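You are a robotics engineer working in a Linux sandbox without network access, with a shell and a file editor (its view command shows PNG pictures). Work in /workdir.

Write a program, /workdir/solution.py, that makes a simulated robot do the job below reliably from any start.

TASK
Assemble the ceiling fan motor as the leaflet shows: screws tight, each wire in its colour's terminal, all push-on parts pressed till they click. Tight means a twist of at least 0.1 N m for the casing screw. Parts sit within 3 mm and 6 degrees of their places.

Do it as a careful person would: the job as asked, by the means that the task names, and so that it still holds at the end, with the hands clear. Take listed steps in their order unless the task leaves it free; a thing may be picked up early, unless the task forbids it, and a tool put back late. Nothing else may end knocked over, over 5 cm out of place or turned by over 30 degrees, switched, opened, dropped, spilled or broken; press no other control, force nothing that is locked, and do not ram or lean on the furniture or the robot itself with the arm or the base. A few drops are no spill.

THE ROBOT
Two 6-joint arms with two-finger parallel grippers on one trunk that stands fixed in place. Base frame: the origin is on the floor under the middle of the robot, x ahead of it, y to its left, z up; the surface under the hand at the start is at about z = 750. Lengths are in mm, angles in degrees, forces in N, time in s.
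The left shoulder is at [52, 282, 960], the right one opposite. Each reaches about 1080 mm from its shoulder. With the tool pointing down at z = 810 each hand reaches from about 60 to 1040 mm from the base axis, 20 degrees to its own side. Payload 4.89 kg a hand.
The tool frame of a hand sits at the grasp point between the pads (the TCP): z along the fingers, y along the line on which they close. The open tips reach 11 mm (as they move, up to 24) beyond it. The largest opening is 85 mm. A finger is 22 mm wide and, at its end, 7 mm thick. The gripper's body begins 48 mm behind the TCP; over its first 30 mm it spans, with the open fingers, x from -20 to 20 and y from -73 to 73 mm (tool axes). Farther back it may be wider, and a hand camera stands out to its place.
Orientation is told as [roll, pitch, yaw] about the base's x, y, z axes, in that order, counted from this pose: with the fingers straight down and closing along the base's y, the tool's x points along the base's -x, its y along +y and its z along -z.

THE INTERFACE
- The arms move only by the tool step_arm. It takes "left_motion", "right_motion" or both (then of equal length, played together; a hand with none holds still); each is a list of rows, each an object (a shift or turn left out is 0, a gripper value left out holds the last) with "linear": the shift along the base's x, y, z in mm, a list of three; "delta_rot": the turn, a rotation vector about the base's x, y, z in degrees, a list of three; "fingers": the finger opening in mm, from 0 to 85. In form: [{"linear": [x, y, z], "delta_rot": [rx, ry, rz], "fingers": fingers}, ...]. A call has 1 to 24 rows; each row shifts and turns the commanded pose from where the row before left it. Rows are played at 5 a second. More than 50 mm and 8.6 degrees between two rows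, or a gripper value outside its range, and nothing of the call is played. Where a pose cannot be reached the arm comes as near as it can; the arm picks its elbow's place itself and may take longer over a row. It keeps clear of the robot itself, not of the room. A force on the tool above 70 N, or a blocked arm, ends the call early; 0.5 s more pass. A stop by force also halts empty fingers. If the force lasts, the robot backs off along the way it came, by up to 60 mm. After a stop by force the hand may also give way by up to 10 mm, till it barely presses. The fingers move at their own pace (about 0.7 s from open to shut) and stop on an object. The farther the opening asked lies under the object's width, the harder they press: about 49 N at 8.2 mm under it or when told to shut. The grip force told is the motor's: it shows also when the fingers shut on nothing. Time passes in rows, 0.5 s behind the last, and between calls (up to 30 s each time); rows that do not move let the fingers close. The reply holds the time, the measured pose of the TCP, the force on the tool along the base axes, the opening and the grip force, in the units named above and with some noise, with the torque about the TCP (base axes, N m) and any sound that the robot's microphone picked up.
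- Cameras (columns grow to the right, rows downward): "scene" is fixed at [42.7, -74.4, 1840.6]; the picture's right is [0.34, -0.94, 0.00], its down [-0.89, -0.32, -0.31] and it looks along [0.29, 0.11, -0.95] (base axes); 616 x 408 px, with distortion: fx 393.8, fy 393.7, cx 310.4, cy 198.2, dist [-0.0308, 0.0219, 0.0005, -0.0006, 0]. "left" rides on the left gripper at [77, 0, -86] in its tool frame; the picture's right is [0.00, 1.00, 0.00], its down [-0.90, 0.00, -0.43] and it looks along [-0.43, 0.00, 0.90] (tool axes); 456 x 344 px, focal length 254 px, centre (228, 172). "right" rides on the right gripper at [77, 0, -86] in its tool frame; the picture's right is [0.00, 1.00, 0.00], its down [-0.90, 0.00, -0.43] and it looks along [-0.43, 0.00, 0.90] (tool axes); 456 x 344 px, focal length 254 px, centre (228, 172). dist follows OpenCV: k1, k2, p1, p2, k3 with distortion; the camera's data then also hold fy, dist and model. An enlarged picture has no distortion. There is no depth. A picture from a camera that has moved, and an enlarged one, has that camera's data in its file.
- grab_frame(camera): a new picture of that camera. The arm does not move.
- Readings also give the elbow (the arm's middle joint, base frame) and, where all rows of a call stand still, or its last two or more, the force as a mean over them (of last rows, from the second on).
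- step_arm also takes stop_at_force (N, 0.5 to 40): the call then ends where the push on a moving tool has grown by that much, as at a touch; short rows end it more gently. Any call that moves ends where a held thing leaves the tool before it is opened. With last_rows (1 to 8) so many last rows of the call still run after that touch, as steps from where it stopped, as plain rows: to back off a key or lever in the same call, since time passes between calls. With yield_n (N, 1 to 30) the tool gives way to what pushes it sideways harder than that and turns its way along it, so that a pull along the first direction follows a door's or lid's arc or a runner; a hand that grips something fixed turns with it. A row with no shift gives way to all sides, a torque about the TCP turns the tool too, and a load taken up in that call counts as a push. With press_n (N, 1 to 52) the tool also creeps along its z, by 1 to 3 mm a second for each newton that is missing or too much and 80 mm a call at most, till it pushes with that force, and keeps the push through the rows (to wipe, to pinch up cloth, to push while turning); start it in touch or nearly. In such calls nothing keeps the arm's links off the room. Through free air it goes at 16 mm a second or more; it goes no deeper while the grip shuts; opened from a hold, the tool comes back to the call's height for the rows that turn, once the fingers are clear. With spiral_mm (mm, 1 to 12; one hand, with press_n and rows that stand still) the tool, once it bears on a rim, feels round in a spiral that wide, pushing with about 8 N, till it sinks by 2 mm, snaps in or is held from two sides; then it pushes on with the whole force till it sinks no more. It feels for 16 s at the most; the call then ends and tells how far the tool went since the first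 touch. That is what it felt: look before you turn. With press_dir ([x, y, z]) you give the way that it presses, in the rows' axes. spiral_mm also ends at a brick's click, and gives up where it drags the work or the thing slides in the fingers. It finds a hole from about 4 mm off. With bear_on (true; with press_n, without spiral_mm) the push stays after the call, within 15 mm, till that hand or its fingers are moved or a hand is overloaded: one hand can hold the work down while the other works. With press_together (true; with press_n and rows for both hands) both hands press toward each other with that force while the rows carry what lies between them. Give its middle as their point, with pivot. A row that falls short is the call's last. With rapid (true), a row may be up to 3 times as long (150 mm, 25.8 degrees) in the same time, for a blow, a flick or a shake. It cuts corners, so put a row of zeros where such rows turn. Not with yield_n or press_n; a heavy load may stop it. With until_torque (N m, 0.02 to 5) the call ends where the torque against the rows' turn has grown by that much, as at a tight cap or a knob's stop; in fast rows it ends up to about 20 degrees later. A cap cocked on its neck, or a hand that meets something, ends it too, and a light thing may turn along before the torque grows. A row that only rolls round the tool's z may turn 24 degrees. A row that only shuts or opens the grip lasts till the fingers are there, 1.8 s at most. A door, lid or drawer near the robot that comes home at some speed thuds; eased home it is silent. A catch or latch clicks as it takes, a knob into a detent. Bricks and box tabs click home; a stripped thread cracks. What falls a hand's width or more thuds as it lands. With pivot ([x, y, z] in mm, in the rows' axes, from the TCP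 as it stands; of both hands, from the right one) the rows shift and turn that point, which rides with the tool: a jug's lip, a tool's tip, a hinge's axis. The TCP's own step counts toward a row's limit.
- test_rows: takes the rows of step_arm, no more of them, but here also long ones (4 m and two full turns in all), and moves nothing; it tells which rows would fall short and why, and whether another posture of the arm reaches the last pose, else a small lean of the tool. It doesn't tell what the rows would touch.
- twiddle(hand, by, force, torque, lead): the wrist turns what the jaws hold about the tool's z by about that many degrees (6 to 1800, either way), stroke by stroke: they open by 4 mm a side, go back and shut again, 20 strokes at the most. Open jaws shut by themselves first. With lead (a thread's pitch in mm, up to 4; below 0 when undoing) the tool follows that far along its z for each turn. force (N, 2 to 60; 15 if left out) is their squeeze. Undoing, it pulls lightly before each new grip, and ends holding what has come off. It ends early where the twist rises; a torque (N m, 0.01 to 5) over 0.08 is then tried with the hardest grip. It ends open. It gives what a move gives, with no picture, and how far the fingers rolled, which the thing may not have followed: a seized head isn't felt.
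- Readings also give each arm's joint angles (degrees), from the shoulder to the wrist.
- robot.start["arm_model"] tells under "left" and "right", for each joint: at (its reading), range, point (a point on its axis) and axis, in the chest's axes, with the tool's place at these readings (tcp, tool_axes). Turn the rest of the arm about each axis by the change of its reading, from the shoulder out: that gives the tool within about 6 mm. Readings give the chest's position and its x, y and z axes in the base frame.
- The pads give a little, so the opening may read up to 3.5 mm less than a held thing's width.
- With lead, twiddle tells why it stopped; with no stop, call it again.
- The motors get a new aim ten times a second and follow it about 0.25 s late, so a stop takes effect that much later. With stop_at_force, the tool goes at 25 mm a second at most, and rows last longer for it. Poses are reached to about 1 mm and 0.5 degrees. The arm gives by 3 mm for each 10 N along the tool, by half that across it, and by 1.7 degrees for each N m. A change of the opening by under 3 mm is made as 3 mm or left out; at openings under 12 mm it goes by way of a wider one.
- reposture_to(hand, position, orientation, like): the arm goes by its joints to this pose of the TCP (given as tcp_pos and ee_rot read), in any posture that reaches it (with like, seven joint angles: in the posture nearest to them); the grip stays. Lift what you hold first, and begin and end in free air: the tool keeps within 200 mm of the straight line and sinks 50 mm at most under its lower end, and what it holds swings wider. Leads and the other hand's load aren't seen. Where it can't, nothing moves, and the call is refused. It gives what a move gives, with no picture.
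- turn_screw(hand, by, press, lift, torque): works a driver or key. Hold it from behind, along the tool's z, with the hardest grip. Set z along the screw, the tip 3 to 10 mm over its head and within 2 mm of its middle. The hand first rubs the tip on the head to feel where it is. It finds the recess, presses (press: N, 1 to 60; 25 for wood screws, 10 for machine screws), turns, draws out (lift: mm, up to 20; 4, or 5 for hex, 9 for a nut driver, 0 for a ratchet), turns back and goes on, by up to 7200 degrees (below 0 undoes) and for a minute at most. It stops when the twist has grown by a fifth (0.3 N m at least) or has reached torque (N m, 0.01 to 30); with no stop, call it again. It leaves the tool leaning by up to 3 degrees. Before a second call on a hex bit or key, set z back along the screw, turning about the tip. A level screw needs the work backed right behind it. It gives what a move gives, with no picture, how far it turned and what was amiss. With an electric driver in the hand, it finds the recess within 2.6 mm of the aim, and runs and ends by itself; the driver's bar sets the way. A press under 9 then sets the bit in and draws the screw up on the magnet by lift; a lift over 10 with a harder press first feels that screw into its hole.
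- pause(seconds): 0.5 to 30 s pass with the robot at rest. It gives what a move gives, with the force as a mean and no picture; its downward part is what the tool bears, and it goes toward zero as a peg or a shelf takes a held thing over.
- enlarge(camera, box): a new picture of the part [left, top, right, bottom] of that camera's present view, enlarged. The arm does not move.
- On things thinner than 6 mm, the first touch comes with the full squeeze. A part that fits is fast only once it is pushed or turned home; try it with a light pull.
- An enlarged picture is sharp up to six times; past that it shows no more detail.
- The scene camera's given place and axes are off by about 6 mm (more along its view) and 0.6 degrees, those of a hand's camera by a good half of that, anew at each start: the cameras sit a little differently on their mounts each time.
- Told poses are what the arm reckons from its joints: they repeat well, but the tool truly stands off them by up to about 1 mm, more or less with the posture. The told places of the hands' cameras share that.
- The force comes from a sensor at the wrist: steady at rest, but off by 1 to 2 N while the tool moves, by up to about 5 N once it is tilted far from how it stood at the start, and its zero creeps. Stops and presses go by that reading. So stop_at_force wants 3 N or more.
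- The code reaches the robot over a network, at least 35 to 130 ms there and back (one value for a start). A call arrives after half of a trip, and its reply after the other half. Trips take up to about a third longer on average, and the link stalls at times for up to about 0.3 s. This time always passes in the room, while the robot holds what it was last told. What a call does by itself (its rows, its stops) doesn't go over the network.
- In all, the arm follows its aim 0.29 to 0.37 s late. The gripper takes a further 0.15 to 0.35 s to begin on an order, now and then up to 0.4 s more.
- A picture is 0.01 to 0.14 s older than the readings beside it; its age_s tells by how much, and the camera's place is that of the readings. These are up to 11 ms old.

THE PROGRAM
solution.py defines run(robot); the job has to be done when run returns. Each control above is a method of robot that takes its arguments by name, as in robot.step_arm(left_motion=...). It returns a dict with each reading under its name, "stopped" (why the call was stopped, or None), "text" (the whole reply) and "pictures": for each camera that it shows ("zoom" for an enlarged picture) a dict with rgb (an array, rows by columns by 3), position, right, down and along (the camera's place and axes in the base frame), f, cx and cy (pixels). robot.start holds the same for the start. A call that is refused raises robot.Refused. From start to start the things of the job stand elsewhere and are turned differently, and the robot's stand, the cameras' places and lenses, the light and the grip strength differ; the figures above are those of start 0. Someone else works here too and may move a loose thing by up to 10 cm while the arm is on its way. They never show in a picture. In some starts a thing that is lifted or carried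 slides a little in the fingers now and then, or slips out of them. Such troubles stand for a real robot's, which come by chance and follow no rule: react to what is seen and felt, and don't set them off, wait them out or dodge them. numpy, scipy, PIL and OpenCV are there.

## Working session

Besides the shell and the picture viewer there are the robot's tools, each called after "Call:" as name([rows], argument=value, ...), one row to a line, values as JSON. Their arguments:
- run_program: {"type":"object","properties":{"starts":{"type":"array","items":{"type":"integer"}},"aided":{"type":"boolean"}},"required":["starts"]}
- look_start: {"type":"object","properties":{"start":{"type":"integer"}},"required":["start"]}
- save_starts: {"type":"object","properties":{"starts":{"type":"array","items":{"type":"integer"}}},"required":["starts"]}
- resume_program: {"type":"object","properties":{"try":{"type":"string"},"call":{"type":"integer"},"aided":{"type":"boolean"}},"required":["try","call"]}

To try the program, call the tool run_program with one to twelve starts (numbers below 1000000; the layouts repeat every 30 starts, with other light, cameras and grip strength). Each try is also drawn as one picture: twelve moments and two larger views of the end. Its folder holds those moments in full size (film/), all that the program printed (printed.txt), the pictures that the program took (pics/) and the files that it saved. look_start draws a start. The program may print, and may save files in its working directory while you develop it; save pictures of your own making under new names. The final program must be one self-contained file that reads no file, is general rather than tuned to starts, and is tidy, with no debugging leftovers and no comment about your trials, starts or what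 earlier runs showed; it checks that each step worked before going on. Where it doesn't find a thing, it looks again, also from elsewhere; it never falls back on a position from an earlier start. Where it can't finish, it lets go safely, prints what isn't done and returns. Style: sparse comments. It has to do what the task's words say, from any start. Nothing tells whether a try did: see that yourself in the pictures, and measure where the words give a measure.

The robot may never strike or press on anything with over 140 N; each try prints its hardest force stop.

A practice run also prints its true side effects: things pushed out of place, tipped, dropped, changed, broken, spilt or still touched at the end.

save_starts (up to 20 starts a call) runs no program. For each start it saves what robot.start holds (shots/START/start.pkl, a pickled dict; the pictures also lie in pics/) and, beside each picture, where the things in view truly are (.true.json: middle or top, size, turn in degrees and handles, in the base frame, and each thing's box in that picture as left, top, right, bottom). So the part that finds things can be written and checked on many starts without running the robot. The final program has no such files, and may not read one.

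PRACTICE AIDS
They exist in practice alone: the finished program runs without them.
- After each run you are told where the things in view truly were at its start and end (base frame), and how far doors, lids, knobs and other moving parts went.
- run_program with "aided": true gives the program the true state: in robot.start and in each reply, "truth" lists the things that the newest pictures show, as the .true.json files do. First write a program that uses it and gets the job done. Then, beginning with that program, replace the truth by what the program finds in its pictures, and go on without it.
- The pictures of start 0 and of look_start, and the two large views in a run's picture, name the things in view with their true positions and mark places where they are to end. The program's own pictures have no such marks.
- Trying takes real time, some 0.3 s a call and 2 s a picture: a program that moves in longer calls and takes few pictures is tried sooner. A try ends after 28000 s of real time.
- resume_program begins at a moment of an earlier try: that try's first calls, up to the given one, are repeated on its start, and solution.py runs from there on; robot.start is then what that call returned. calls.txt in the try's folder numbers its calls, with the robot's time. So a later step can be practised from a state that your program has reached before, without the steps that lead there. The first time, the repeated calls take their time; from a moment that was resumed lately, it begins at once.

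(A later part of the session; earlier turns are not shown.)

```bash
cd /workdir && cat dev/job.py
```

```text
@dataclass
class Fitting:
    """How a part goes in. Heights are those of its origin."""

    part: Part
    height: float  # of its place over the bearing seat
    snug: float  # if it bears higher than this over its place, it stands on a rim
    yaws: tuple = (0, 30, -30, 60, -60, 90, -90)  # of the tool, the best first
    short: float = 0.0  # how far over its place it is let go
    push: tuple = ()  # the forces tried in the grip until it clicks
    thumb: float = None  # the opening with which the finger tips press it home, if they do
    look: dict = None  # how it is viewed in its place, if it does not click


SHAFT_HEIGHT, HOLE_HEIGHT, HOLDER_HEIGHT = 115.8, 19.0, 91.3
LOOSE_HEAD_HEIGHT, TIGHT_HEAD_HEIGHT = 32.6, 27.2
SCREW_YAWS = {0: (165, -165, 150, -150), 120: (-60, -45, -75), 240: (60, 45, 75)}
SCREW_TORQUE = 0.22
FREE_TURNS = 1930.0  # degrees that a screw surely turns before its head seats


def bit_tip(arm):
    """The tip of the held driver in the tool's axes."""
    return arm.load.pose.point(0, 0, -DRIVER.foot)


def turning_point(poses, tip, head):
    """The bit's tip in the tool and the screw's recess, from guesses of both and tool poses with the bit engaged."""
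    def misses(x):
        gaps = [(pose.point(*x[:2], tip[2])[:2] - x[2:]) / 0.4 for pose in poses]
        return np.concatenate([*gaps, (x[:2] - tip[:2]) / 2, (x[2:] - head[:2]) / 0.7])

    x = least_squares(misses, np.append(tip[:2], head[:2])).x
    return vec(*x[:2], tip[2]), vec(*x[2:], poses[-1].point(*tip)[2])


class Fitter(Worker):
    """Puts the motor together."""

    def __init__(self, robot):
        super().__init__(robot)
        self.fitted, self.heads, self.shaft = {}, {}, None
        self.turned = dict.fromkeys(SCREW_YAWS, 0.0)

    def persist(self, step, *arguments, tries=9):
        """Repeats the step until it works; what is held is put down in between, unless the grip is still good."""
        held_on, put_down = 0, False
        for left in reversed(range(tries)):
            try:
                if put_down:
                    self.empty_hands()
                if put_down and held_on and self.bench:
                    self.follow_board()
                return step(*arguments)
            except (Trouble, self.link.robot.Refused, ValueError, cv2.error) as trouble:
                note("TROUBLE", repr(trouble), trace=not isinstance(trouble, Trouble))
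                if not left:
                    raise Stuck(str(trouble)) from None
                held_on = held_on + 1 if isinstance(trouble, Miss) else 0
                put_down = held_on % 3 == 0

    def empty_hands(self):
        for arm in self.arms:
            self.check_load(arm)
            if arm.load:
                (self.put_back if arm.load.part is DRIVER else self.lay_down)(arm)

    def follow_board(self):
        """Sees from high up whether the motor has been shifted; if so, the board and all on it have gone along."""
        part, height = (UPPER_CASING, 20.5) if UPPER_CASING in self.fitted else (CASING_RIM, 0)
        view = self.overview(next(self.stances(self.casing.at))[0], self.casing.at)[0]
        seen, score = search(part, self.on_axis(height), view, 130, 1.5, turns=(-6, -3, 0, 3, 6))
        shift = seen.at - self.on_axis(height).at
        note("board", shift, score)
        if score > 0.3 and flat(shift) > 5:
            self.casing, self.bench.board, self.shaft = self.casing.shifted(shift), self.bench.board.shifted(shift), None
            self.heads = {angle: head + shift for angle, head in self.heads.items()}
            self.found_at = {part: pose.shifted(shift) for part, pose in self.found_at.items()}
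            for thing in self.bench.things:
                thing.pose = thing.pose.shifted(shift)

    def on_axis(self, height, over=None):
        x, y, _ = self.casing.at if over is None else over
        return Pose([x, y, self.casing.at[2] + height], turn_z(self.casing.yaw))

    def views_of(self, thing, **options):
        lower = min(self.arms, key=lambda arm: arm.pose.at[2])
        arm, views = self.two_views(thing.middle, 2.1 * thing.part.extent + 28, lower, **options)
        if not arm:
            raise Miss(f"no hand gets a view of the {thing.part.name}")
        return views

    def measure(self, part, guess, yaws=(0, 45, -45), aslant=False, sure=0.45):
        """The part's pose near the guess, from other sides if it is not seen clearly; None if it is not there."""
        fits = []
        for first in range(len(yaws)):
            views = self.views_of(Thing(part, guess), yaws=yaws[first:] + yaws[:first], aslant=aslant)
            fits.append(pin_down(part, guess, views, 12 if part in (SHAFT_TOP, SCREW_HEAD) else 5))
            note("measure", part.name, guess, *fits[-1], views=views, part=part)
            if fits[-1][1] > sure:
                break
        pose, share = max(fits, key=lambda fit: fit[1])
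        return pose if share > 0.7 * sure else None

    def locate(self, part, guess, **options):
        pose = self.measure(part, guess, **options)
        if pose is None or abs(pose.at[2] - guess.at[2]) > 3.5:
            raise Miss(f"the {part.name} is not where it should be")
        return pose

    def locate_turned(self, thing):
        """The pose of a thing that may have turned any way round the motor's axis."""
        part = thing.part
        for yaws in ((0, 30, -30), (90, 60, -60), (-90, -60, 60)):
            views = self.views_of(thing, yaws=yaws)
            found, _ = search(part, thing.pose, views[0], 3, part.grain, turns=part.turns(0, 0.8 * part.grain))
            pose, share = fit_pose(part.shape, found, views, (1, 1, 0.3, 0.05, 0.05, 2), part.reaches(1.2, 0.7, 0.5))
            note("measure", part.name, pose, share, views=views, part=part)
            if share > 0.3:
                return Pose([*pose.at[:2], thing.pose.at[2]], turn_z(pose.yaw))
        raise Miss(f"the {part.name} is not seen clearly")

    def over_seat(self, height):
        part, level = (RED_BEARING, 4) if RED_BEARING in self.fitted else (SEAT, 0)
        return self.on_axis(height, self.locate(part, self.on_axis(level)).at)

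    def over_shaft(self, height):
        self.shaft = self.locate(SHAFT_TOP, self.on_axis(SHAFT_HEIGHT, self.shaft)).at
        return self.on_axis(height, self.shaft)

    def over_rim(self, height):
        pose = self.locate_turned(Thing(CASING_RIM, self.on_axis(0)))
        self.casing = Pose(pose.at, turn_z(wrap(pose.yaw, 120)))
        return self.over_shaft(height)

    def over_hole(self, angle):
        def place(height):
            guess = self.on_axis(HOLE_HEIGHT, self.casing.at + BOLT_CIRCLE * heading(self.casing.yaw + angle))
            hole = self.locate(SCREW_HOLE, guess, yaws=self.tangents(angle)).at
            self.heads[angle] = self.on_axis(LOOSE_HEAD_HEIGHT, hole).at
            return self.on_axis(height, hole)

        return place

    def tangents(self, angle):
        yaw = wrap(self.casing.yaw + angle + 90, 180)
        return yaw, yaw + 20, yaw - 20

    def over_holder(self, at):
        return lambda height: self.on_axis(height, self.find_holder().point(*at))

    def find_holder(self):
        holder = self.fitted[HOLDER]
        holder.pose = self.locate_turned(Thing(HOLDER, self.on_axis(HOLDER_HEIGHT, holder.pose.at)))
        return holder.pose

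    @staticmethod
    def hand_for(arm, place, yaw):
        """The tool pose, turned about that far, that brings the held thing to the place."""
        held, period = arm.load.pose, arm.load.part.period
        if period:
            yaw += wrap(place.yaw - Pose(held.at, tool(yaw) @ held.axes).yaw, period)
        axes = turn_onto(tool(yaw) @ held.axis, place.axis) @ tool(yaw)
        return Pose(place.at - axes @ held.at, axes)

    def hover(self, arm, place, yaws):
        """Brings the held thing over its place, in line with it; returns the tool pose that has it there."""
        self.park(self.other(arm))
        if arm.load.part is ROTOR:  # it is held by one wall, and the fingers must pass between the screw bosses
            yaws = np.sign(arm.load.pose.at[1]) * np.array(yaws)
        yaw = next((yaw for yaw in place.yaw + np.array(yaws) if self.can_do(arm, self.hand_for(arm, place, yaw))), None)
        if yaw is None:
            raise Trouble(f"the {arm.side} arm cannot bring the {arm.load.part.name} to its place")
        slide = min(arm.load.part.depth - 4, 30)
        self.travel(arm, self.hand_for(arm, place, yaw), margin=8 + slide, rest=1)
        if arm.opening < 0.7 * arm.held_width:
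            arm.load.pose = arm.load.pose.shifted(slide * UP)
            raise Trouble(f"the {arm.load.part.name} has slid in the fingers")
        self.look_in_hand(arm)
        hand = self.hand_for(arm, place, yaw)
        over = hand.shifted(max(arm.carried.at[2] - place.at[2], arm.pose.at[2] - hand.at[2]) * UP)
        arm.settle(over)
        return hand

    def insert(self, arm, fitting, place):
        """Guides the held thing down to its place, feeling for the way if it stands on a rim."""
        def height():
            return arm.carried.at[2] - place.at[2]

        hand = self.hover(arm, place, fitting.yaws)
        end = fitting.short - 1 if fitting.short else -7 if fitting.push else -3
        borne = arm.touch(hand.shifted(end * UP), 8) or arm.bearing_down > 3
        note("insert", height(), hand.at)
        for _ in range(2):
            self.check_load(arm)
            before = height()
            if before > fitting.snug:
                arm.press(12, 3, spiral_mm=4)
                arm.press(2)
                if before - 1.5 > height() > max(end, 0) + 2:
                    arm.touch(arm.pose.shifted((end - height()) * UP), 8)
                note("spiral", height())
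                if height() > before - 1.5:
                    break
        self.check_load(arm)
        if height() > fitting.snug or (fitting.push and not borne):
            self.go(arm, arm.pose.shifted(15 * UP), pace=6)
            raise Miss(f"the {fitting.part.name} does not go in")

    def push(self, arm, forces):
        clicks = self.link.clicks
        for force in forces:
            if self.link.clicks == clicks:
                arm.press(force)
        arm.press(2)

    def put(self, fitting, locate):
        """Fetches the part and lets it go in its place; returns the arm, the thing, and whether it is known to be home."""
        place = locate(fitting.height)
        arm = self.hold_upright(fitting.part)
        clicks = self.link.clicks
        self.insert(arm, fitting, place)
        if fitting.push and self.link.clicks == clicks:
            self.push(arm, fitting.push)
        self.check_load(arm)
        height = arm.carried.at[2] - place.at[2]
        note("let go", height, self.link.clicks - clicks)
        thing = self.release(arm)
        thing.pose = place
        return arm, thing, self.link.clicks > clicks or (fitting.thumb is None and height < 2)

    def thumb(self, arm, thing, opening):
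        """Presses on the thing with the finger tips; tells whether it clicked or sits as low as its place."""
        hand = Pose(thing.pose.point(0, 0, thing.part.top + tip_reach(opening)), tool(arm.yaw))
        over = hand.shifted(max(18, arm.pose.at[2] - hand.at[2]) * UP)
        self.go(arm, over)
        arm.grip(opening)
        clicks = self.link.clicks
        arm.touch(hand.shifted(-3 * UP))
        self.push(arm, (15, 28, 40, 50))
        height = arm.pose.at[2] - hand.at[2]
        note("thumb", self.link.clicks - clicks, height)
        self.go(arm, over)
        thing.pose = thing.pose.shifted((self.link.clicks == clicks) * max(height, 0) * UP)
        return self.link.clicks > clicks or -3 < height < 0.8

    def sits_well(self, thing, options):
        place, part = thing.pose, thing.part
        shown = {SCREW: SCREW_HEAD, SPACER: round_shaft(SPACER)}.get(part, part)
        pose = self.measure(shown, place.shifted((part.top - shown.top) * UP), **options)
        if pose is None:
            return False
        thing.pose = pose = pose.shifted((shown.top - part.top) * UP)
        high = pose.at[2] - place.at[2] + part.radius * np.sin(np.radians(pose.tilt))
        twist = wrap(pose.yaw - place.yaw, part.period) if part.period else 0
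        return flat(pose.at - place.at) < 3.2 and -3.5 < high < 2.4 and abs(twist) < 1.5

    def take_again(self, arm, thing, hand):
        """Lifts a badly seated thing out as it was put in; tells whether the fingers got it."""
        self.park(self.other(arm))
        grasp = min(upright_grasps(thing), key=lambda grasp: flat(grasp.hand.at - hand.at) + grasp.opening
                    + np.linalg.norm(rotvec(grasp.hand.axes @ hand.axes.T)))
        try:
            self.pick(arm, thing, grasp)
        except Trouble:
            return thing not in self.bench.things
        return True

    def fit(self, fitting, locate):
        for _ in range(3):
            arm, thing, home = self.persist(self.put, fitting, locate)
            hand, place = arm.pose, thing.pose
            for _ in range(2):
                thing.pose = place
                if fitting.look is not None:
                    home = self.persist(self.sits_well, thing, fitting.look)
                elif fitting.thumb is not None and not home:
                    home = self.persist(self.thumb, arm, thing, fitting.thumb)
                if home:
                    self.fitted[fitting.part] = thing
                    return
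                note("NOT HOME", thing.pose)
                if self.persist(self.take_again, arm, thing, hand):
                    break
            self.forget(thing)
        raise Stuck(f"the {fitting.part.name} does not sit in its place")

    def sight_bit(self, arm):
        """The free hand's camera finds the driver's tip in the tool, from the side and with the tool in three turns."""
        watcher, views = self.other(arm), []
        tip = self.on_axis(150).point(70, 0, 0)
        self.park(watcher)
        self.travel(arm, Pose(tip - tool() @ bit_tip(arm), tool()))
        back = Pose(tip + [-30, 330 * watcher.sign, 150], tool())
        side_on = Pose(tip + [0, 170 * watcher.sign, 60], turn([-60 * watcher.sign, 0, 0]) @ tool(90 * watcher.sign))
        self.go(watcher, back, side_on, fingers=85, rest=1)
        for degrees in (0, 110, -220):
            arm.roll(degrees)
            views.append(watcher.close_up(arm.carried.point(0, 0, -DRIVER.foot), 70).rebase(arm.pose))
        self.go(watcher, back)
        self.park(watcher)
        self.check_load(arm)
        held = arm.load.pose
        seen, score = crossing(BIT, Pose(held.point(0, 0, -DRIVER.foot), held.axes), views, 18)
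        note("bit", held.point(0, 0, -DRIVER.foot), seen, score, views=views, part=BIT, pose=Pose(seen, held.axes))
        if score < 0.3:
            raise Miss("the driver's tip is not seen")
        arm.load.pose = Pose(seen - DRIVER.foot * unit(seen), turn_onto(held.axis, -seen) @ held.axes)

    def sight_head(self, arm, head):
        """The middle of a screw's top, as the hand with the driver sees it from two sides."""
        tip, views = bit_tip(arm), []
        for yaw in sorted((-75, 75), key=lambda yaw: abs(yaw - arm.yaw)):
            self.travel(arm, Pose(head + 35 * UP - tool(yaw) @ tip, tool(yaw)), rest=2)
            views.append(arm.close_up(head, 50))
        pose, share = pin_down(SCREW_HEAD, Pose(head), views, 14, 0.3)
        note("head", head, pose, share, views=views, part=SCREW_HEAD)
        if share < 0.3:
            raise Miss("a screw's head is not seen")
        return pose.at

    @staticmethod
    def aim_at(arm, tip, point):
        for _ in range(6):
            miss = point - arm.pose.point(*tip)
            if flat(miss) > 0.6 or abs(miss[2]) > 2:
                arm.shift(miss, rest=1)

    def run_screw(self, arm, angle, degrees):
        """Turns the screw at speed, stroke by stroke, and leaves the bit in its recess."""
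        goal = self.turned[angle] + degrees
        for _ in range(6):
            reply = self.link.call("turn_screw", hand=arm.side, by=goal - self.turned[angle], press=10, lift=4,
                                   torque=SCREW_TORQUE)
            self.turned[angle] += sum(map(float, re.findall(r"turned: ([\d.]+)", reply["text"])))
            self.check_load(arm)
            if reply["stopped"] and not re.search("twist|torque", reply["stopped"]):
                raise Miss(reply["stopped"])
            if reply["stopped"] or self.turned[angle] > goal - 20:
                return

    def seat_screw(self, arm, angle):
        """The head meets its seat all at once, and at speed the driver would drag the motor round; so this goes slowly."""
        arm.press(10)
        engaged, adrift = [arm.pose], 0
        for _ in range(30):
            tip, recess = turning_point(engaged, bit_tip(arm), self.heads[angle])
            if arm.wrist < -140:
                self.draw_bit(arm, 7)
                for _ in range(4):
                    arm.roll(68, tip, pace=8)
                self.aim_at(arm, tip, recess + 5 * UP)
                arm.press(10, 6)
            start = arm.wrist
            stopped = arm.roll(-24, tip, pace=1.2, press_n=10, until_torque=SCREW_TORQUE)["stopped"]
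            self.turned[angle] += start - arm.wrist
            self.check_load(arm)
            note("slow", self.turned[angle], arm.twist, arm.pose.point(*tip), tip, recess, bool(stopped))
            height = arm.pose.point(*tip)[2] - recess[2]
            adrift = 0 if abs(height) < 1 else adrift + 1
            if height < -1 or adrift > 4:
                raise Miss("the bit has left the screw's recess")
            engaged += [] if adrift else [arm.pose]
            for _ in range(12 if stopped else 0):
                arm.roll(-1.1, tip, press_n=10)
                note("snug", arm.twist, recess[2] - self.casing.at[2])
                if arm.twist > SCREW_TORQUE + 0.05:
                    if recess[2] > self.casing.at[2] + TIGHT_HEAD_HEIGHT + 1.5:
                        raise Miss("a screw jams before its head is down")
                    return
        raise Miss("a screw does not tighten")

    def draw_bit(self, arm, lift):
        """The bit binds in the recess while it is twisted."""
        goal = arm.pose.at[2] + lift
        for _ in range(10):
            if abs(arm.twist) > 0.06:
                arm.roll(np.clip(3 * arm.twist, -2, 2) + 0.6 * np.sign(arm.twist))
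                note("unwind", arm.twist)
            elif arm.bearing_down > 4:
                arm.press(2)
            elif arm.pose.at[2] > goal - 2 or not arm.touch(arm.pose.shifted((goal - arm.pose.at[2]) * UP), 8):
                return
            else:
                arm.roll(2)
        raise Miss("the bit sticks in a screw")

    def tighten(self, angle):
        arm = self.hold_upright(DRIVER)
        self.sight_bit(arm)
        if arm.load.pose.point(0, 0, DRIVER.top)[2] > tip_reach(DRIVER.width) - DRIVER.depth + 9:
            arm = self.hand_over(self.hand_back(arm))
            self.sight_bit(arm)
        self.heads[angle] = self.sight_head(arm, self.heads[angle])
        self.go(arm, *[Pose(self.heads[angle] + over * UP - tool() @ bit_tip(arm), tool()) for over in (35, 7)], pace=15, rest=1)
        self.aim_at(arm, bit_tip(arm), self.heads[angle] + 6 * UP)
        try:
            self.run_screw(arm, angle, max(5, FREE_TURNS - self.turned[angle]))
            self.seat_screw(arm, angle)
        finally:
            self.draw_bit(arm, 25)
            arm.roll(-arm.wrist)

    def follow_casing(self):
        """Sees from the shaft and the screws' heads how the motor stands now."""
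        seat, twists = self.over_shaft(0).at, []
        for angle, head in self.heads.items():
            pose = self.measure(SCREW_HEAD, self.on_axis(TIGHT_HEAD_HEIGHT, head), self.tangents(angle))
            if pose:
                twists.append(wrap(bearing(pose.at - seat) - angle - self.casing.yaw))
        if not twists:
            raise Miss("the screws' heads are not seen")
        self.casing = Pose(seat, turn_z(self.casing.yaw + np.median(twists)))
        note("casing now", self.casing, twists)

    def return_driver(self):
        home = self.found_at[DRIVER]
        self.put_back(self.hold(DRIVER))
        _, driver = self.find(DRIVER)
        if flat(driver.pose.at - home.at) > 30 or abs(wrap(bearing(driver.pose.axis) - bearing(home.axis))) > 18:
            self.doubt(driver)
            raise Trouble("the screwdriver does not lie where it was")

    def square_holder(self):
        """Turns the holder, and with it the shaft, until it stands as the leaflet shows."""
        for _ in range(4):
            twist = wrap(self.casing.yaw - self.find_holder().yaw)
            if abs(twist) < 2:
                return
            holder, arm = self.fitted[HOLDER], min(self.arms, key=lambda arm: arm.pose.at[2])
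            grasp = min(upright_grasps(holder), key=lambda grasp: grasp.opening + abs(swing_and_yaw(grasp.hand.axes)[1] + twist / 2))
            self.grasp(arm, holder, grasp)
            arm.move(Pose(arm.pose.at, turn_z(twist) @ arm.pose.axes), rest=2)
            arm.grip(grasp.opening)
            holder.pose = self.on_axis(HOLDER_HEIGHT, holder.pose.at)
            self.go(arm, arm.pose.shifted(80 * UP), pace=15)
        raise Trouble("the terminal holder does not stay in its turn")

    def steps(self):
        """The leaflet's steps in their order, each as its name, a method and the method's arguments."""
        def fit(locate, part, *measures, **manner):
            return part.name, self.fit, Fitting(part, *measures, **manner), locate

        firm = (15, 28, 38, 44, 50)
        return [
            ("finding the parts", self.persist, self.settle_in),
            fit(self.over_seat, RED_BEARING, 4.0, 5.0, short=2, thumb=0),
            fit(self.over_seat, ROTOR, 21.7, 4.5, yaws=(30, -90, 150), look={}),
            fit(self.over_seat, STATOR, 18.3, 4.5, look={}),
            fit(self.over_shaft, SPACER, 31.3, 20, short=14, look={"aslant": True}),
            fit(self.over_rim, UPPER_CASING, 20.5, 3.5, look={}),
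            fit(self.over_shaft, BLUE_BEARING, 63.6, 5.5, short=2, thumb=22),
            *[fit(self.over_hole(angle), SCREW, 23.0, 4.5, yaws=yaws, short=1, look={"yaws": (wrap(angle + 90, 180),)})
              for angle, yaws in SCREW_YAWS.items()],
            *[("tightening a screw", self.persist, self.tighten, angle) for angle in SCREW_YAWS],
            ("putting the screwdriver back", self.persist, self.return_driver),
            ("finding how the motor stands", self.persist, self.follow_casing),
            fit(self.over_shaft, COLLAR, 73.5, 2.0),
            fit(self.over_shaft, HOLDER, HOLDER_HEIGHT, 15, yaws=(0,), push=firm, thumb=18.5),
            ("turning the holder", self.persist, self.square_holder),
            fit(self.over_holder(CUP_AT), CAPACITOR, 98.0, 10, yaws=(-90, 90), push=firm, thumb=0),
            *[fit(self.over_holder(TERMINAL_AT[colour]), wire, 107.7, 5.0, yaws=(0,), push=firm) for colour, wire in WIRES.items()],
            fit(self.over_shaft, CAP, 119.0, 10, yaws=(90, -90), push=(10,), thumb=0),
            ("turning the holder", self.persist, self.square_holder),
        ]

    def withdraw(self):
        """Leaves the hands empty and clear of the bench."""
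        try:
            self.persist(self.empty_hands, tries=3)
        except Stuck as reason:
            print(f"A hand could not put down what it holds: {reason}.")
        for arm in self.arms:
            arm.move(*self.aloft(arm), Pose([430, 360 * arm.sign, 1440], tool()))
```

```bash
cd /workdir && cat dev/work.py
```

```text
class Worker:
    """Finds, fetches and carries the things on the bench."""

    def __init__(self, robot):
        self.link = Link(robot)
        self.left, self.right = self.arms = Arm(self.link, "left"), Arm(self.link, "right")
        self.bench = self.casing = None
        self.leads = {part: [] for part in PARTS}
        self.found_at, self.failed_grips = {}, []

    def other(self, arm):
        return self.right if arm is self.left else self.left

    def settle_in(self):
        self.park(self.right)
        seat = calibrate(self.left, find_casing(self.left))
        views = self.views_over(self.left, seat)
        self.park(self.left)
        self.right.offset = self.right.offset + seat - calibrate(self.right, seat)
        views += self.views_over(self.right, seat)
        close = []
        for slant in (12, 30):
            self.right.move(viewpoint(seat, 290, slant=slant), rest=2)
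            close.append(self.right.close_up(seat, 235))
        self.casing, score = identify(LOWER_CASING, close, seat, seat[2] - SEAT_HEIGHT, 5)
        note("casing", self.casing, score, seat, self.right.offset)
        if score < 0.3:
            raise Trouble("the lower casing is not seen clearly")
        self.bench = Bench(self.casing)
        self.take_stock(PARTS, views)

    def aloft(self, arm):
        """The way up over all on the bench, out from the robot and back to the arm's own side."""
        reach = arm.pose.at - arm.base
        x, y, _ = arm.base + reach * min(1, 760 / flat(reach))
        x, z = max(x, 420), max(arm.pose.at[2], 1040)
        return [arm.pose.shifted(np.clip(930 - arm.pose.at[2], 0, 130) * UP), Pose([x, y, z], arm.pose.axes),
                Pose([x, arm.sign * max(arm.sign * y, 0), z], arm.pose.axes)]

    def park(self, arm, tucked=False):
        """Tucked in, the arm leaves room beside its shoulder for the other hand."""
        wide = Pose([430, 360 * arm.sign, 1440], tool())
        rest = Pose([270, 130 * arm.sign, 1480], tool()) if tucked else wide
        other = self.other(arm)
        for _ in range(3):
            if np.linalg.norm(arm.pose.at - rest.at) < 25:
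                return
            if not tucked and other.cramped_at(other.pose.at):
                self.travel(other, Pose([380, 0.6 * other.pose.at[1], other.pose.at[2]], other.pose.axes))
            self.go(arm, *([*self.aloft(arm), wide] if arm.pose.at[2] < 1400 else []), rest)

    def go(self, arm, *goals, **options):
        if not arm.move(*goals, **options):
            arm.move(rest=3)
            self.check_load(arm)
            raise Trouble(f"the {arm.side} arm was stopped on its way")

    def overview(self, arm, point):
        self.go(arm, *self.aloft(arm), viewpoint(point, 380, lean=-14, slant=14), fingers=85, rest=1)
        return [arm.picture()] + [arm.enlarged(vec(column, 114), 92) for column in (114, 342)]

    def views_over(self, arm, centre, shift=(0, 0)):
        return [view for x in (55, -150)
                for view in self.overview(arm, centre + [x + shift[0], 220 * arm.sign + shift[1], -SEAT_HEIGHT])]

    def take_stock(self, parts, views, claims=True):
        """Notes the likely places of the parts; with claims, not where other things are thought to be."""
        for part in parts:
            sharp = [view for view in views if part.extent > 45 or view.f > 300]
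            taken = self.bench.cylinders(fixtures=NEST) if claims else self.bench.standing(NEST)
            places = spot(part, sharp, self.bench.board, taken)
            note("spot", part.name, [(self.bench.board.local(p.at)[:2].round(), round(s, 2)) for p, s in places[:5 if part is SCREW else 2]])
            things = [Thing(part, *place) for place in places[:6 if part is SCREW else 3]]
            self.leads[part] = sorted(things + self.leads[part], key=lambda thing: -thing.likely)
            self.bench.things += [thing for thing in things[:3 if part is SCREW else 1] if thing.likely > 0.3]

    def skin(self, arm, opening):
        return np.vstack([gripper_skin(opening)] + ([arm.load.skin()] if arm.load else []))

    def travel(self, arm, goal, fingers=None, margin=15.0, rest=0):
        """Goes to the goal, or as low over it as is safe, keeping clear of all that stands on the way."""
        skin = np.vstack([self.skin(arm, opening) for opening in {arm.opening, fingers or arm.opening}])
        for _ in range(2):
            path = [arm.pose, *stages(arm.pose, goal, 30)]
            heights = [pose.at[2] + self.bench.rise(placed(skin, pose), margin, 46 * (0 < i < len(path) - 1))
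                       for i, pose in enumerate(path)]
            heights = np.minimum(np.maximum.accumulate(heights), np.maximum.accumulate(heights[::-1])[::-1])
            lifted = [Pose([*pose.at[:2], max(heights[max(i - 1, 0):i + 2])], pose.axes) for i, pose in enumerate(path)]
            if fingers is not None and lifted[0].at[2] > arm.pose.at[2] + 1:
                self.go(arm, lifted[0])
            end = Pose([*goal.at[:2], heights[-1]], goal.axes)
            self.go(arm, *lifted, end, fingers=fingers, rest=rest)
            if np.linalg.norm(arm.pose.at - end.at) < 4:
                return
        raise Trouble(f"the {arm.side} arm fell short")

    def check_load(self, arm):
        if arm.load and not arm.gripping:
            thing, arm.load = Thing(arm.load.part, arm.carried), None
            thing.pose.at[2] += self.bench.board.at[2] + min(thing.part.radius, 15) - thing.middle[2]
            self.doubt(thing)
            raise Trouble(f"the {thing.part.name} slipped out")

    def doubt(self, thing):
        """Makes this the first place to look for the thing."""
        self.forget(thing)
        self.bench.things.append(thing)
        self.leads[thing.part].insert(0, thing)

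    def forget(self, thing):
        self.bench.things = [other for other in self.bench.things if other is not thing]

    def can_do(self, arm, *hands, fingers=None):
        """Whether the arm gets to these poses from above, and up and away again."""
        away = Pose(self.casing.at + 200 * UP, tool())
        return (all(self.bench.clears_wall(arm, hand) for hand in hands)
                and arm.reaches([hands[0].shifted(30 * UP), *hands, hands[-1].shifted(70 * UP), away], fingers))

    def arm_near(self, point):
        return self.left if self.bench.board.local(point)[1] > 0 else self.right

    def stances(self, point, first=None, leans=(0, *LEANS)):
        """The free arms that may work at the point, each with a lean of its tool and the other arm out of its way."""
        first = first or self.arm_near(point)
        for lean in leans:
            for arm in (first, self.other(first)):
                distance = flat(point - arm.base)
                if not arm.load and (distance < 320 if lean else distance > 235):
                    self.park(self.other(arm), tucked=arm.cramped_at(point))
                    yield arm, lean

    def two_views(self, point, size, first=None, yaws=(0, 45, -45, 90, -90, 135, -135, 165, -165), aslant=False):
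        """An arm that can work at the point, and two close views of it."""
        angles = ((-40, 25), (40, 25)) if aslant else ((0, 3), (0, 25)) if size < 100 else ((0, 12), (0, 30))
        for arm, lean in self.stances(point, first):
            for yaw in yaws:
                goals = [viewpoint(point, max(175, 1.25 * size), yaw + swing, lean, slant) for swing, slant in angles]
                if self.can_do(arm, *goals, *([] if lean else [Pose(point + 25 * UP, tool(yaw))]), fingers=85):
                    views = []
                    for goal in goals:
                        self.travel(arm, goal, fingers=85, rest=2)
                        views.append(arm.close_up(point, size))
                    return arm, views
        return None, []

    def inspect(self, thing, leeway):
        """Looks closely at where the thing is thought to be; returns the arm that saw it there."""
        part, size = thing.part, 2.1 * thing.part.extent + 28
        arm, views = self.two_views(thing.middle, size)
        if not arm:
            return None
        for slopes, doubt in ((self.bench.slopes(thing), 0), (leanings(part), 0.04))[:1 + (thing.likely > 0.5)]:
            pose, score = identify(part, views, thing.pose.at, self.bench.ground(thing.middle), 12 + 0.1 * size, slopes)
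            note("inspect", part.name, arm.side, pose, score, views=views, part=part)
            if score > part.sure + doubt - leeway + 0.1 * (not self.bench.supports(Thing(part, pose))):
                thing.pose = pose
                return arm
        return None

    def find(self, part):
        for shift in ((0, 0), (40, 50), (-30, -50), None):
            expected = bool(self.leads[part]) and self.leads[part][0] in self.bench.things
            while self.leads[part]:
                thing = self.leads[part][0]
                arm = self.inspect(thing, 0 if shift == (0, 0) else 0.04)
                self.leads[part].pop(0)
                self.forget(thing)
                if arm:
                    self.bench.things = [other for other in self.bench.things
                                         if flat(other.middle - thing.middle) > (22 if other.part is part else 7)] + [thing]
                    return arm, thing
                if expected:
                    expected = False
                    near = self.bench.board.point(*np.clip(self.bench.board.local(thing.middle)[:2], (-150, -270), (70, 270)), 0)
                    self.take_stock([part], self.overview(next(self.stances(near, leans=(0,)))[0], near))
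            if shift:
                views = []
                for arm in self.arms:
                    self.park(self.other(arm))
                    views += self.views_over(arm, self.casing.at, shift)
                self.take_stock([part], views, claims=shift == (0, 0))
        raise Stuck(f"the {part.name} is not to be found")

    def choose(self, thing, looker):
        options = grasps(thing, self.bench, self.failed_grips)
        for awkward in (False, True):
            kind = [grasp for grasp in options if (grasp.cost >= AWKWARD) == awkward]
            for arm, lean in self.stances(thing.middle, looker, sorted({grasp.lean for grasp in kind}, key=abs)):
                tried = []
                for grasp in kind:
                    yaw = swing_and_yaw(grasp.hand.axes)[1]
                    if grasp.lean == lean and all(abs(yaw - other) > 10 for other in tried):
                        if self.can_do(arm, grasp.hand, fingers=grasp.opening):
                            return arm, grasp
                        tried.append(yaw)
        raise Trouble(f"there is no way to grip the {thing.part.name}")

    @staticmethod
    def close_on(arm, part, width, exact=True):
        """Shuts the fingers; tells whether they hold something that wide or, if it need not be exact, narrower.
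        A screw that lies askew turns between them, so on that they shut bit by bit, lest they climb onto it."""
        level, slack = arm.pose.at[2], 2.5 + 0.08 * width
        for opening in np.arange(width - 4, -2, -4) if part is SCREW and not exact else [width - part.squeeze]:
            arm.grip(max(0, opening))
            arm.move(rest=1)
            if arm.opening > opening + 2.5 or arm.pose.at[2] > level + 1:
                break
        arm.held_width = arm.opening
        return arm.gripping and (-slack if exact else -width) < arm.opening + 0.5 - width < slack

    def grasp(self, arm, thing, grasp):
        name, hand = thing.part.name, grasp.hand
        note("pick", name, arm.side, hand, grasp.width, grasp.opening, grasp.cost)
        clear = 8 + max(top[2] for top, _ in outline(thing.part, thing.pose)) - hand.point(0, 0, 24.4)[2]
        hover = hand.shifted(-clear * hand.axis)
        self.travel(arm, hover, fingers=grasp.opening, margin=8)
        met = arm.pose.at[2] > hover.at[2] + 3 and arm.touch(hover, pace=5)
        if not met:
            arm.settle(hover)
        if met or arm.touch(hand.shifted(5 * grasp.grounded * hand.axis), force=4):
            if (hand.at - arm.pose.at) @ hand.axis > 2:
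                arm.shift(-clear * hand.axis)
                raise Trouble(f"a finger met something beside the {name}")
            arm.ease_off(1 + tip_reach(grasp.width) - tip_reach(grasp.opening))
        if not self.close_on(arm, thing.part, grasp.width, exact=grasp.final):
            arm.grip(grasp.opening)
            arm.move(hover)
            raise Trouble(f"the fingers missed the {name}")

    def pick(self, arm, thing, grasp):
        try:
            self.grasp(arm, thing, grasp)
            self.forget(thing)
            arm.load = Thing(thing.part, arm.pose.inverse() @ thing.pose)
            self.go(arm, arm.pose.shifted(25 * UP), pace=6)
            self.check_load(arm)
        except Trouble:
            self.failed_grips.append(grasp)
            raise

    def fetch(self, part):
        """Returns the arm that now holds the part."""
        for _ in range(3):
            looker, thing = self.find(part)
            self.found_at.setdefault(part, thing.pose)
            try:
                arm, grasp = self.choose(thing, self.arm_near(self.found_at[part].at) if part is DRIVER else looker)
                self.pick(arm, thing, grasp)
            except Trouble:
                if thing in self.bench.things:
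                    self.doubt(thing)
                raise
            if grasp.final:
                self.bench.littered = [place for place in self.bench.littered if flat(place - thing.middle) > 25]
                return arm
            self.lay_down(arm, grasp.lean)
        raise Trouble(f"the {part.name} offers no good grip")

    def hold(self, part):
        return next((arm for arm in self.arms if arm.load), None) or self.fetch(part)

    def hold_upright(self, part):
        """Returns the arm that holds the part by its top end."""
        arm = self.hold(part)
        return arm if arm.holds_by_top else self.hand_over(arm)

    def release(self, arm):
        thing = Thing(arm.load.part, arm.carried)
        arm.load = None
        opening = min(85, max(12.5, arm.opening + 8))
        for _ in range(2):
            if arm.opening < opening - 2:
                arm.grip(opening)
        self.bench.things.append(thing)
        return thing

    def set_down(self, arm, hand):
        self.park(self.other(arm))
        self.travel(arm, hand)
        if arm.touch(hand.shifted(-12 * UP)):
            arm.shift(0.6 * UP)
        self.check_load(arm)
        thing = self.release(arm)
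        self.doubt(thing)
        if thing.part is SCREW and thing.pose.tilt > 150:  # on its head it offers no grip, so a finger tips it over
            arm.shift(12 * UP, pace=6)
            arm.touch(arm.pose.shifted(22 * arm.pose.axes[:, 1]))
        arm.shift((12 + thing.part.depth) * UP, pace=10)

    def lay_down(self, arm, lean=0):
        """Puts the held thing on a bare place; if it lies, then across the board, ready for a hand-over."""
        part = arm.load.part
        place = self.bench.free_spot(-1 if part is DRIVER else arm.sign, part.extent + 45)
        level = Pose(place, tool() @ arm.load.pose.axes)
        axes = tool(wrap(90 - bearing(level.axis), 180) if level.tilt > 20 and not lean else 0, lean)
        hand = Pose(place - axes @ arm.load.middle, axes)
        hand.at[2] += place[2] - placed(self.skin(arm, arm.opening), hand)[:, 2].min()
        self.bench.littered.append(place)
        self.set_down(arm, hand)

    def put_back(self, arm):
        """Lays the held thing down as it was found, or else on a bare place."""
        arm = self.hand_back(arm) if arm.holds_by_top else arm
        hand = self.found_at[arm.load.part] @ arm.load.pose.inverse()
        if self.can_do(arm, hand):
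            self.set_down(arm, hand)
        else:
            self.lay_down(arm)

    def look_in_hand(self, arm):
        """Corrects the held thing's pose in the tool from the hand's camera."""
        self.check_load(arm)
        part = arm.load.part
        view = arm.close_up(arm.pose.point(*arm.load.middle), 2.1 * part.extent + 15).rebase(arm.pose)
        pose, share = gripped_pose(arm.load, view, arm.opening)
        note("in hand", part.name, arm.load.pose, pose, share, views=[view], part=part)
        if share < 0.55:
            pose, share = max((pose, share + 0.1), gripped_pose(arm.load, view, arm.opening, 3), key=lambda fit: fit[1])
            note("wider", pose, share)
        if share < 0.45:
            raise Trouble(f"the {part.name} sits badly in the fingers")
        arm.load.pose = pose

    def present(self, arm, slope):
        """Holds the thing out over a bare place, its top end sloping up toward the other arm (or, with -1, this one)."""
        part, held = arm.load.part, arm.load.pose
        side = -slope * arm.sign
        place = self.bench.free_spot(-1 if part is not SCREW else arm.sign) + 140 * UP
        axes = turn([45 * side, 0, 0]) @ tool(-90 * side * np.sign(held.axis[0])) if slope > 0 else tool()
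        axes = turn_onto(axes @ held.axis, [0, side, 1]) @ axes
        if self.other(arm).pose.at[2] < 1400:
            self.park(self.other(arm))
        self.travel(arm, Pose(place - axes @ held.point(0, 0, part.top), axes), rest=1)
        self.park(self.other(arm))
        self.look_in_hand(arm)
        return Thing(part, arm.carried)

    def take_from(self, giver, hand, width, depth):
        """The other hand comes in along its axis to this pose and takes the held thing; returns that arm."""
        taker, part = self.other(giver), giver.load.part
        note("handover", giver.carried, hand)
        near = hand.shifted(-(depth + 15) * hand.axis)
        self.go(taker, near.shifted(-135 * hand.axis), near, fingers=width + 12)
        taker.settle(near)
        met = not taker.touch(hand) and np.linalg.norm(taker.pose.at - hand.at) < 2.5
        if not (met and self.close_on(taker, part, width)):
            taker.grip(width + 12)
            taker.shift(-(depth + 40) * hand.axis, pace=15)
            self.park(taker)
            raise Miss(f"the {part.name} did not change hands")
        taker.load = Thing(part, taker.pose.inverse() @ giver.carried)
        giver.load = None
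        giver.grip(max(14, giver.opening + 12))
        giver.shift(-75 * giver.pose.axis, pace=15)
        self.park(giver)
        self.check_load(taker)
        return taker

    def hand_over(self, giver):
        """The other hand takes a thing that is held across by its top end; returns that arm."""
        thing = self.present(giver, 1)
        return self.take_from(giver, top_grip(thing, turn_onto(UP, thing.pose.axis) @ tool()), thing.part.width, thing.part.depth)

    def hand_back(self, giver):
        """The other hand takes a thing that is held by its top end across, as it first lay; returns that arm."""
        thing = self.present(giver, -1)
        lying = Thing(thing.part, self.found_at[thing.part])
        grasp = min(waist_grasps(lying, self.bench), key=lambda grasp: abs(swing_and_yaw(grasp.hand.axes)[1]))
        return self.take_from(giver, thing.pose @ lying.pose.inverse() @ grasp.hand, grasp.width + 2, 2 * thing.part.radius)
```

```bash
cd /workdir && cat dev/bench.py
```

```text
# The job board in its own axes (origin under the casing's middle): its edges and what stands up from it.
BOARD_LOW, BOARD_HIGH = vec(-205, -440), vec(165, 440)
SEAT_HEIGHT = 11.0
WALL_Y = 612.0
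NEST = [
    (vec(0, 0, 31), 96),
    *[(106 * heading(angle) + step * heading(angle + 90) + 14 * UP, 9) for angle in (60, 180, 300) for step in (-11, 0, 11)],
]
FIXTURES = NEST + [
    (vec(-110, -205, 14), 25),
    *[(vec(-160, y, 9), 8) for y in (5, 45, 85)],
    *[(vec(-150, y, 14), 8) for y in (150, 275, 345)],
    *[(vec(x, -330, 14), 8) for x in (10, -35, -80)],
    *[(vec(290, y, 255), 70) for y in range(-200, 201, 100)],
]


@dataclass(eq=False)
class Thing:
    part: Part
    pose: Pose
    likely: float = 1.0  # how much its place looked like it from afar

    @property
    def middle(self):
        return self.pose.point(0, 0, (self.part.top - self.part.foot) / 2)

    def skin(self):
        part = self.part
        rings = [rim(radius, z, int(radius / 3) + 4) for radius in np.arange(part.radius, 0, -25)
                 for z in np.linspace(-part.foot, part.top, int((part.top + part.foot) / 25) + 2)]
        return self.pose.edges(np.vstack(rings))[:, :3]


def dotted(*corners):
    """Points at most 5 mm apart along the line through the corners."""
    corners = np.array(corners, float)
    return np.vstack([np.linspace(a, b, int(np.linalg.norm(b - a) / 5) + 2) for a, b in zip(corners, corners[1:])])


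def gripper_skin(opening):
    """Points on the outside of a gripper and its camera, in tool axes."""
    tip, gap = tip_reach(opening), opening / 2
    finger = dotted((11, gap, tip), (11, gap + 7, tip), (11, gap + 9, tip - 18), (11, gap + 15, tip - 37),
                    (20, gap + 28, tip - 52), (20, 73, -48), (20, 0, -48))
    camera = dotted((-40, 25, -70), (100, 25, -68), (100, 25, -110))
    half = np.vstack([finger * [x, 1, 1] for x in np.linspace(-1, 1, 7)] + [camera * [1, y, 1] for y in (0, 0.3, 0.7, 1)])
    return np.vstack([half, half * [1, -1, 1]])


def behind_fingers(points, opening):
    """Which points (tool axes) the fingers hide from the hand's camera."""
    hidden = np.zeros(len(points), bool)
    for face in (-11, 11):
        share = (CAMERA_AT[0] - face) / np.maximum(CAMERA_AT[0] - points[:, :1], CAMERA_AT[0] - face)
        _, y, z = (CAMERA_AT + share * (points - CAMERA_AT)).T
        back, out = tip_reach(opening) - z, np.abs(y) - opening / 2
        hidden |= (points[:, 0] < 11) & (back > -1) & (out > -0.7) & (out < 9 + back)
    return hidden


def gripped_pose(thing, view, opening, doubt=1.0):
    """A held thing's pose in the tool, where it may have slid or swung between the pads; and the fit's quality."""
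    part = thing.part
    pads = Pose((tip_reach(opening) - min(part.depth, 24) / 2) * UP)
    inner = pads.inverse() @ thing.pose

    def shape(eye):
        edges = inner.edges(part.shape(inner.local(eye)))
        points = edges[:, :3] + pads.at
        return edges[~behind_fingers(points, opening) & view.inside(view.project(points))]

    spread = vec(1.0, 0.8, 1.5, 1.5 if part.depth < 10 or part is ROTOR else 0.5, 2.0, 1.5 if part.period else 0.2)
    fits = [fit_pose(shape, pads, [view], 0.5 * doubt * spread, part.reaches(1.2, 0.8, 0.5), start)
            for start in likely_changes(shape, pads, view, doubt * spread, 0.3 + part.extent / 150)]
    pose, share = max(fits, key=lambda fit: fit[1])
    return pose @ inner, share


def placed(points, pose):
    return points @ pose.axes.T + pose.at


class Bench:
    """What is known to stand on the table."""

    def __init__(self, casing):
        self.board = Pose(casing.at - SEAT_HEIGHT * UP, turn_z(wrap(casing.yaw, 120)))
        self.things = []
        self.littered = []  # where something was laid down and may still lie

    def standing(self, fixtures):
        return [(self.board.point(*top), radius) for top, radius in fixtures]

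    def cylinders(self, but=None, fixtures=FIXTURES):
        loose = [piece for thing in self.things if thing is not but for piece in outline(thing.part, thing.pose)]
        return self.standing(fixtures) + loose

    def gaps(self, points, but):
        tops, radii = map(np.array, zip(*self.cylinders(but)))
        return np.linalg.norm(points[:, None, :2] - tops[:, :2], axis=2) - radii, tops[:, 2]

    def off_board(self, points):
        local = placed(np.atleast_2d(points), self.board.inverse())[:, :2]
        return np.maximum(BOARD_LOW - local, local - BOARD_HIGH).max(1)

    def ground(self, points):
        return self.board.at[2] - TABLE_DROP * (self.off_board(points).min() > 0)

    def supports(self, thing):
        """Whether the thing is about as high as one that lies on the table or the board."""
        return -TABLE_DROP - 5 < thing.middle[2] - self.board.at[2] < thing.part.extent + 12

    def slopes(self, thing):
        """The rotations by which the thing may be tipped over the board's edges near it."""
        local, reach = self.board.local(thing.middle), thing.part.radius + 10
        steepest = np.degrees(np.arctan2(1.5 * TABLE_DROP, thing.part.radius))
        outward = [side * self.board.axes[:, i] for side, edge in ((-1, BOARD_LOW), (1, BOARD_HIGH)) for i in (0, 1)
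                   if abs(local[i] - edge[i]) < reach]
        return [turn(angle * np.cross(UP, way)) for way in outward for angle in steepest * np.linspace(0.25, 1.25, 5)]

    def room(self, points, but=None):
        """How far the points are from all else that stands about."""
        gaps, tops = self.gaps(points, but)
        depth = self.board.at[2] - points[:, 2]
        edge = self.off_board(points)[depth > 0].min(initial=99) * (depth.max() < TABLE_DROP)
        return min(np.maximum(gaps, points[:, 2:] - tops).min(), edge)

    def rise(self, points, margin, unseen):
        """How far the points must rise to pass over everything, and over unseen things that tall."""
        gaps, tops = self.gaps(points, None)
        floor = np.maximum(np.where(gaps < 18, tops, 0).max(1) + margin, self.board.at[2] + max(margin, unseen))
        return max(0.0, (floor - points[:, 2]).max())

    def free_spot(self, side, need=60.0):
        """A bare place on the board, in easy reach of the arm on that side."""
        spots = [self.board.point(x, y, 0) for x in range(-100, 101, 20) for y in range(-300, 301, 20)]
        spots = [spot for spot in spots if flat(spot - ARM_BASE * [1, side, 1]) < 780]
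        room = self.gaps(np.array(spots), None)[0].min(1)
        for place in self.littered:
            room = np.minimum(room, np.linalg.norm(spots - place, axis=1) - 15)
        wish = self.board.point(50, 210 * side, 0)
        return max(zip(spots, room), key=lambda entry: min(entry[1], need) - 0.03 * flat(entry[0] - wish))[0]

    def clears_wall(self, arm, hand):
        """The left forearm stands out beside its wrist, toward the wall."""
        wrist = hand.point(0, 0, -242)
        slew = np.radians(bearing(wrist - arm.base)) + np.arcsin(min(1.0, 127 / flat(wrist - arm.base)))
        forearm = -100 * np.sin(slew) + 195 * np.cos(slew) + 45 * abs(np.sin(slew))
        return self.board.local(wrist)[1] + max(forearm * (arm.sign > 0), 105) < WALL_Y - 10


AWKWARD = 100.0  # from this cost on, a grasp is taken only if neither arm has a better one
LEANS = (-30, -45)  # close before its own shoulder, an arm reaches the table only with the tool leaning


@dataclass
class Grasp:
    hand: Pose
    width: float
    opening: float
    cost: float = 0.0
    final: bool = True  # whether the thing can be fitted or handed on from this grasp
    grounded: bool = False  # whether the finger tips go down to what the thing lies on
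    lean: float = 0.0


def top_grip(thing, axes):
    part = thing.part
    return Pose(thing.pose.point(0, 0, part.top - part.depth + tip_reach(part.width)) - part.aside * axes[:, 0], axes)


def upright_grasps(thing):
    part, pose = thing.part, thing.pose
    if part is HOLDER:
        yaws = wrap(pose.yaw + vec(-90, 90))
    else:
        yaws = np.arange(-165, 166, 15)
    lean = turn_onto(UP, pose.axis) if pose.tilt > 3 else np.eye(3)
    for yaw in yaws:
        for side in (-1, 1) if part is ROTOR else (0,):
            hand = top_grip(thing, lean @ tool(yaw)).shifted(side * 68.6 * lean @ heading(yaw + 90))
            swing = 200 * abs(lean[:, 2] @ heading(yaw))  # a leaning thing swings unless the pads close along its lean
            for play in (14, 8):
                yield Grasp(hand, part.width, part.width + play, 14 - play + swing)


def low_grasps(thing, bench, point, forward, width, cost, lean=0):
    """Grasps with the fingers' lowest edge beside the point, just under it or on the ground."""
    for back, play in ((0, 12), (0, 6), (180, 12), (180, 6))[:2 if lean else 4]:
        axes, opening = tool(forward + back, lean), max(width + play, 12.5)
        edge = axes @ vec(11 * np.sign(lean), 0, tip_reach(width))
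        skin = placed(gripper_skin(opening), Pose(point - edge, axes))
        ground = bench.ground(skin[skin[:, 2] < skin[:, 2].min() + 1])
        lowest = max(ground + 0.8, point[2] - 7)
        shallow = max(0, lowest + 1.5 - max(point[2], thing.middle[2]))
        if shallow < 3.5:
            yield Grasp(Pose(vec(*point[:2], lowest) - edge, axes), width, opening,
                        cost + 12 - play + 15 * max(shallow, shallow ** 2) + back * (thing.part is DRIVER),
                        final=not cost, grounded=lowest < ground + 1, lean=lean)


def waist_grasps(thing, bench):
    """Across a lying thing and clear of its top end."""
    along, width = thing.part.waist
    return low_grasps(thing, bench, thing.pose.point(0, 0, along), bearing(thing.pose.axis), width, 0)


def rough_grasps(thing, bench):
    """Any grasp that gets the thing into the open, with its thickest place between the pads."""
    along = bearing(thing.pose.axis)
    thickest = thing.pose.point(0, 0, 7.5) if thing.part is SCREW else thing.middle
    for lean in LEANS if thing.pose.tilt < 20 else (0, *LEANS):
        for yaw in [*wrap(along + np.arange(0, 180, 15), 180), bench.board.yaw, bench.board.yaw + 90]:
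            ahead, across = heading(yaw), heading(yaw + 90)
            width, skew = np.ptp(thing.skin() @ across), abs(thing.pose.axis @ across)
            cost = AWKWARD + 10 * skew + 28 * skew ** 2 * abs(thing.pose.axis @ ahead)
            for shift in range(-12, 13, 2) if width < 72 and not (lean and abs(yaw) > 45) else ():
                point = thickest + shift * ahead + (thing.middle - thickest) @ across * across
                lopsided = shift ** 2 + (skew * (point - thing.middle) @ ahead) ** 2
                yield from low_grasps(thing, bench, point, yaw, width, cost + lopsided / 4, lean)


def kinship(a, b):
    """1 if two grasps put the fingers in about the same places, less if they are only of one kind and close by."""
    apart = np.linalg.norm(a.hand.at - b.hand.at)
    aligned = np.abs((a.hand.axes * b.hand.axes).sum(0)).min() > np.cos(np.radians(10))
    return 1.0 if apart < 6 and aligned else 0.4 * (apart < 25 and a.final and b.final)


def grasps(thing, bench, failed):
    """The grasps that may leave room for the gripper, the best first."""
    part, tilt = thing.part, thing.pose.tilt
    options = [*(upright_grasps(thing) if tilt < (20 if part is SCREW else 45) else ()),
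               *(waist_grasps(thing, bench) if tilt > 65 and part.waist else ()),
               *(rough_grasps(thing, bench) if part is not DRIVER else ())]
    roomy = []
    for grasp in options:
        room, yaw = bench.room(placed(gripper_skin(grasp.opening), grasp.hand), thing), swing_and_yaw(grasp.hand.axes)[1]
        if room > -6 and abs(yaw) <= 171:
            risks = (room < 3) + 2 * (room < 0.8) + sum(kinship(grasp, other) for other in failed)
            grasp.cost += 3 * max(0, 9 - room) + abs(yaw) / 30 + 1.3 * AWKWARD * risks
            roomy.append(grasp)
    return sorted(roomy, key=lambda grasp: grasp.cost)
```

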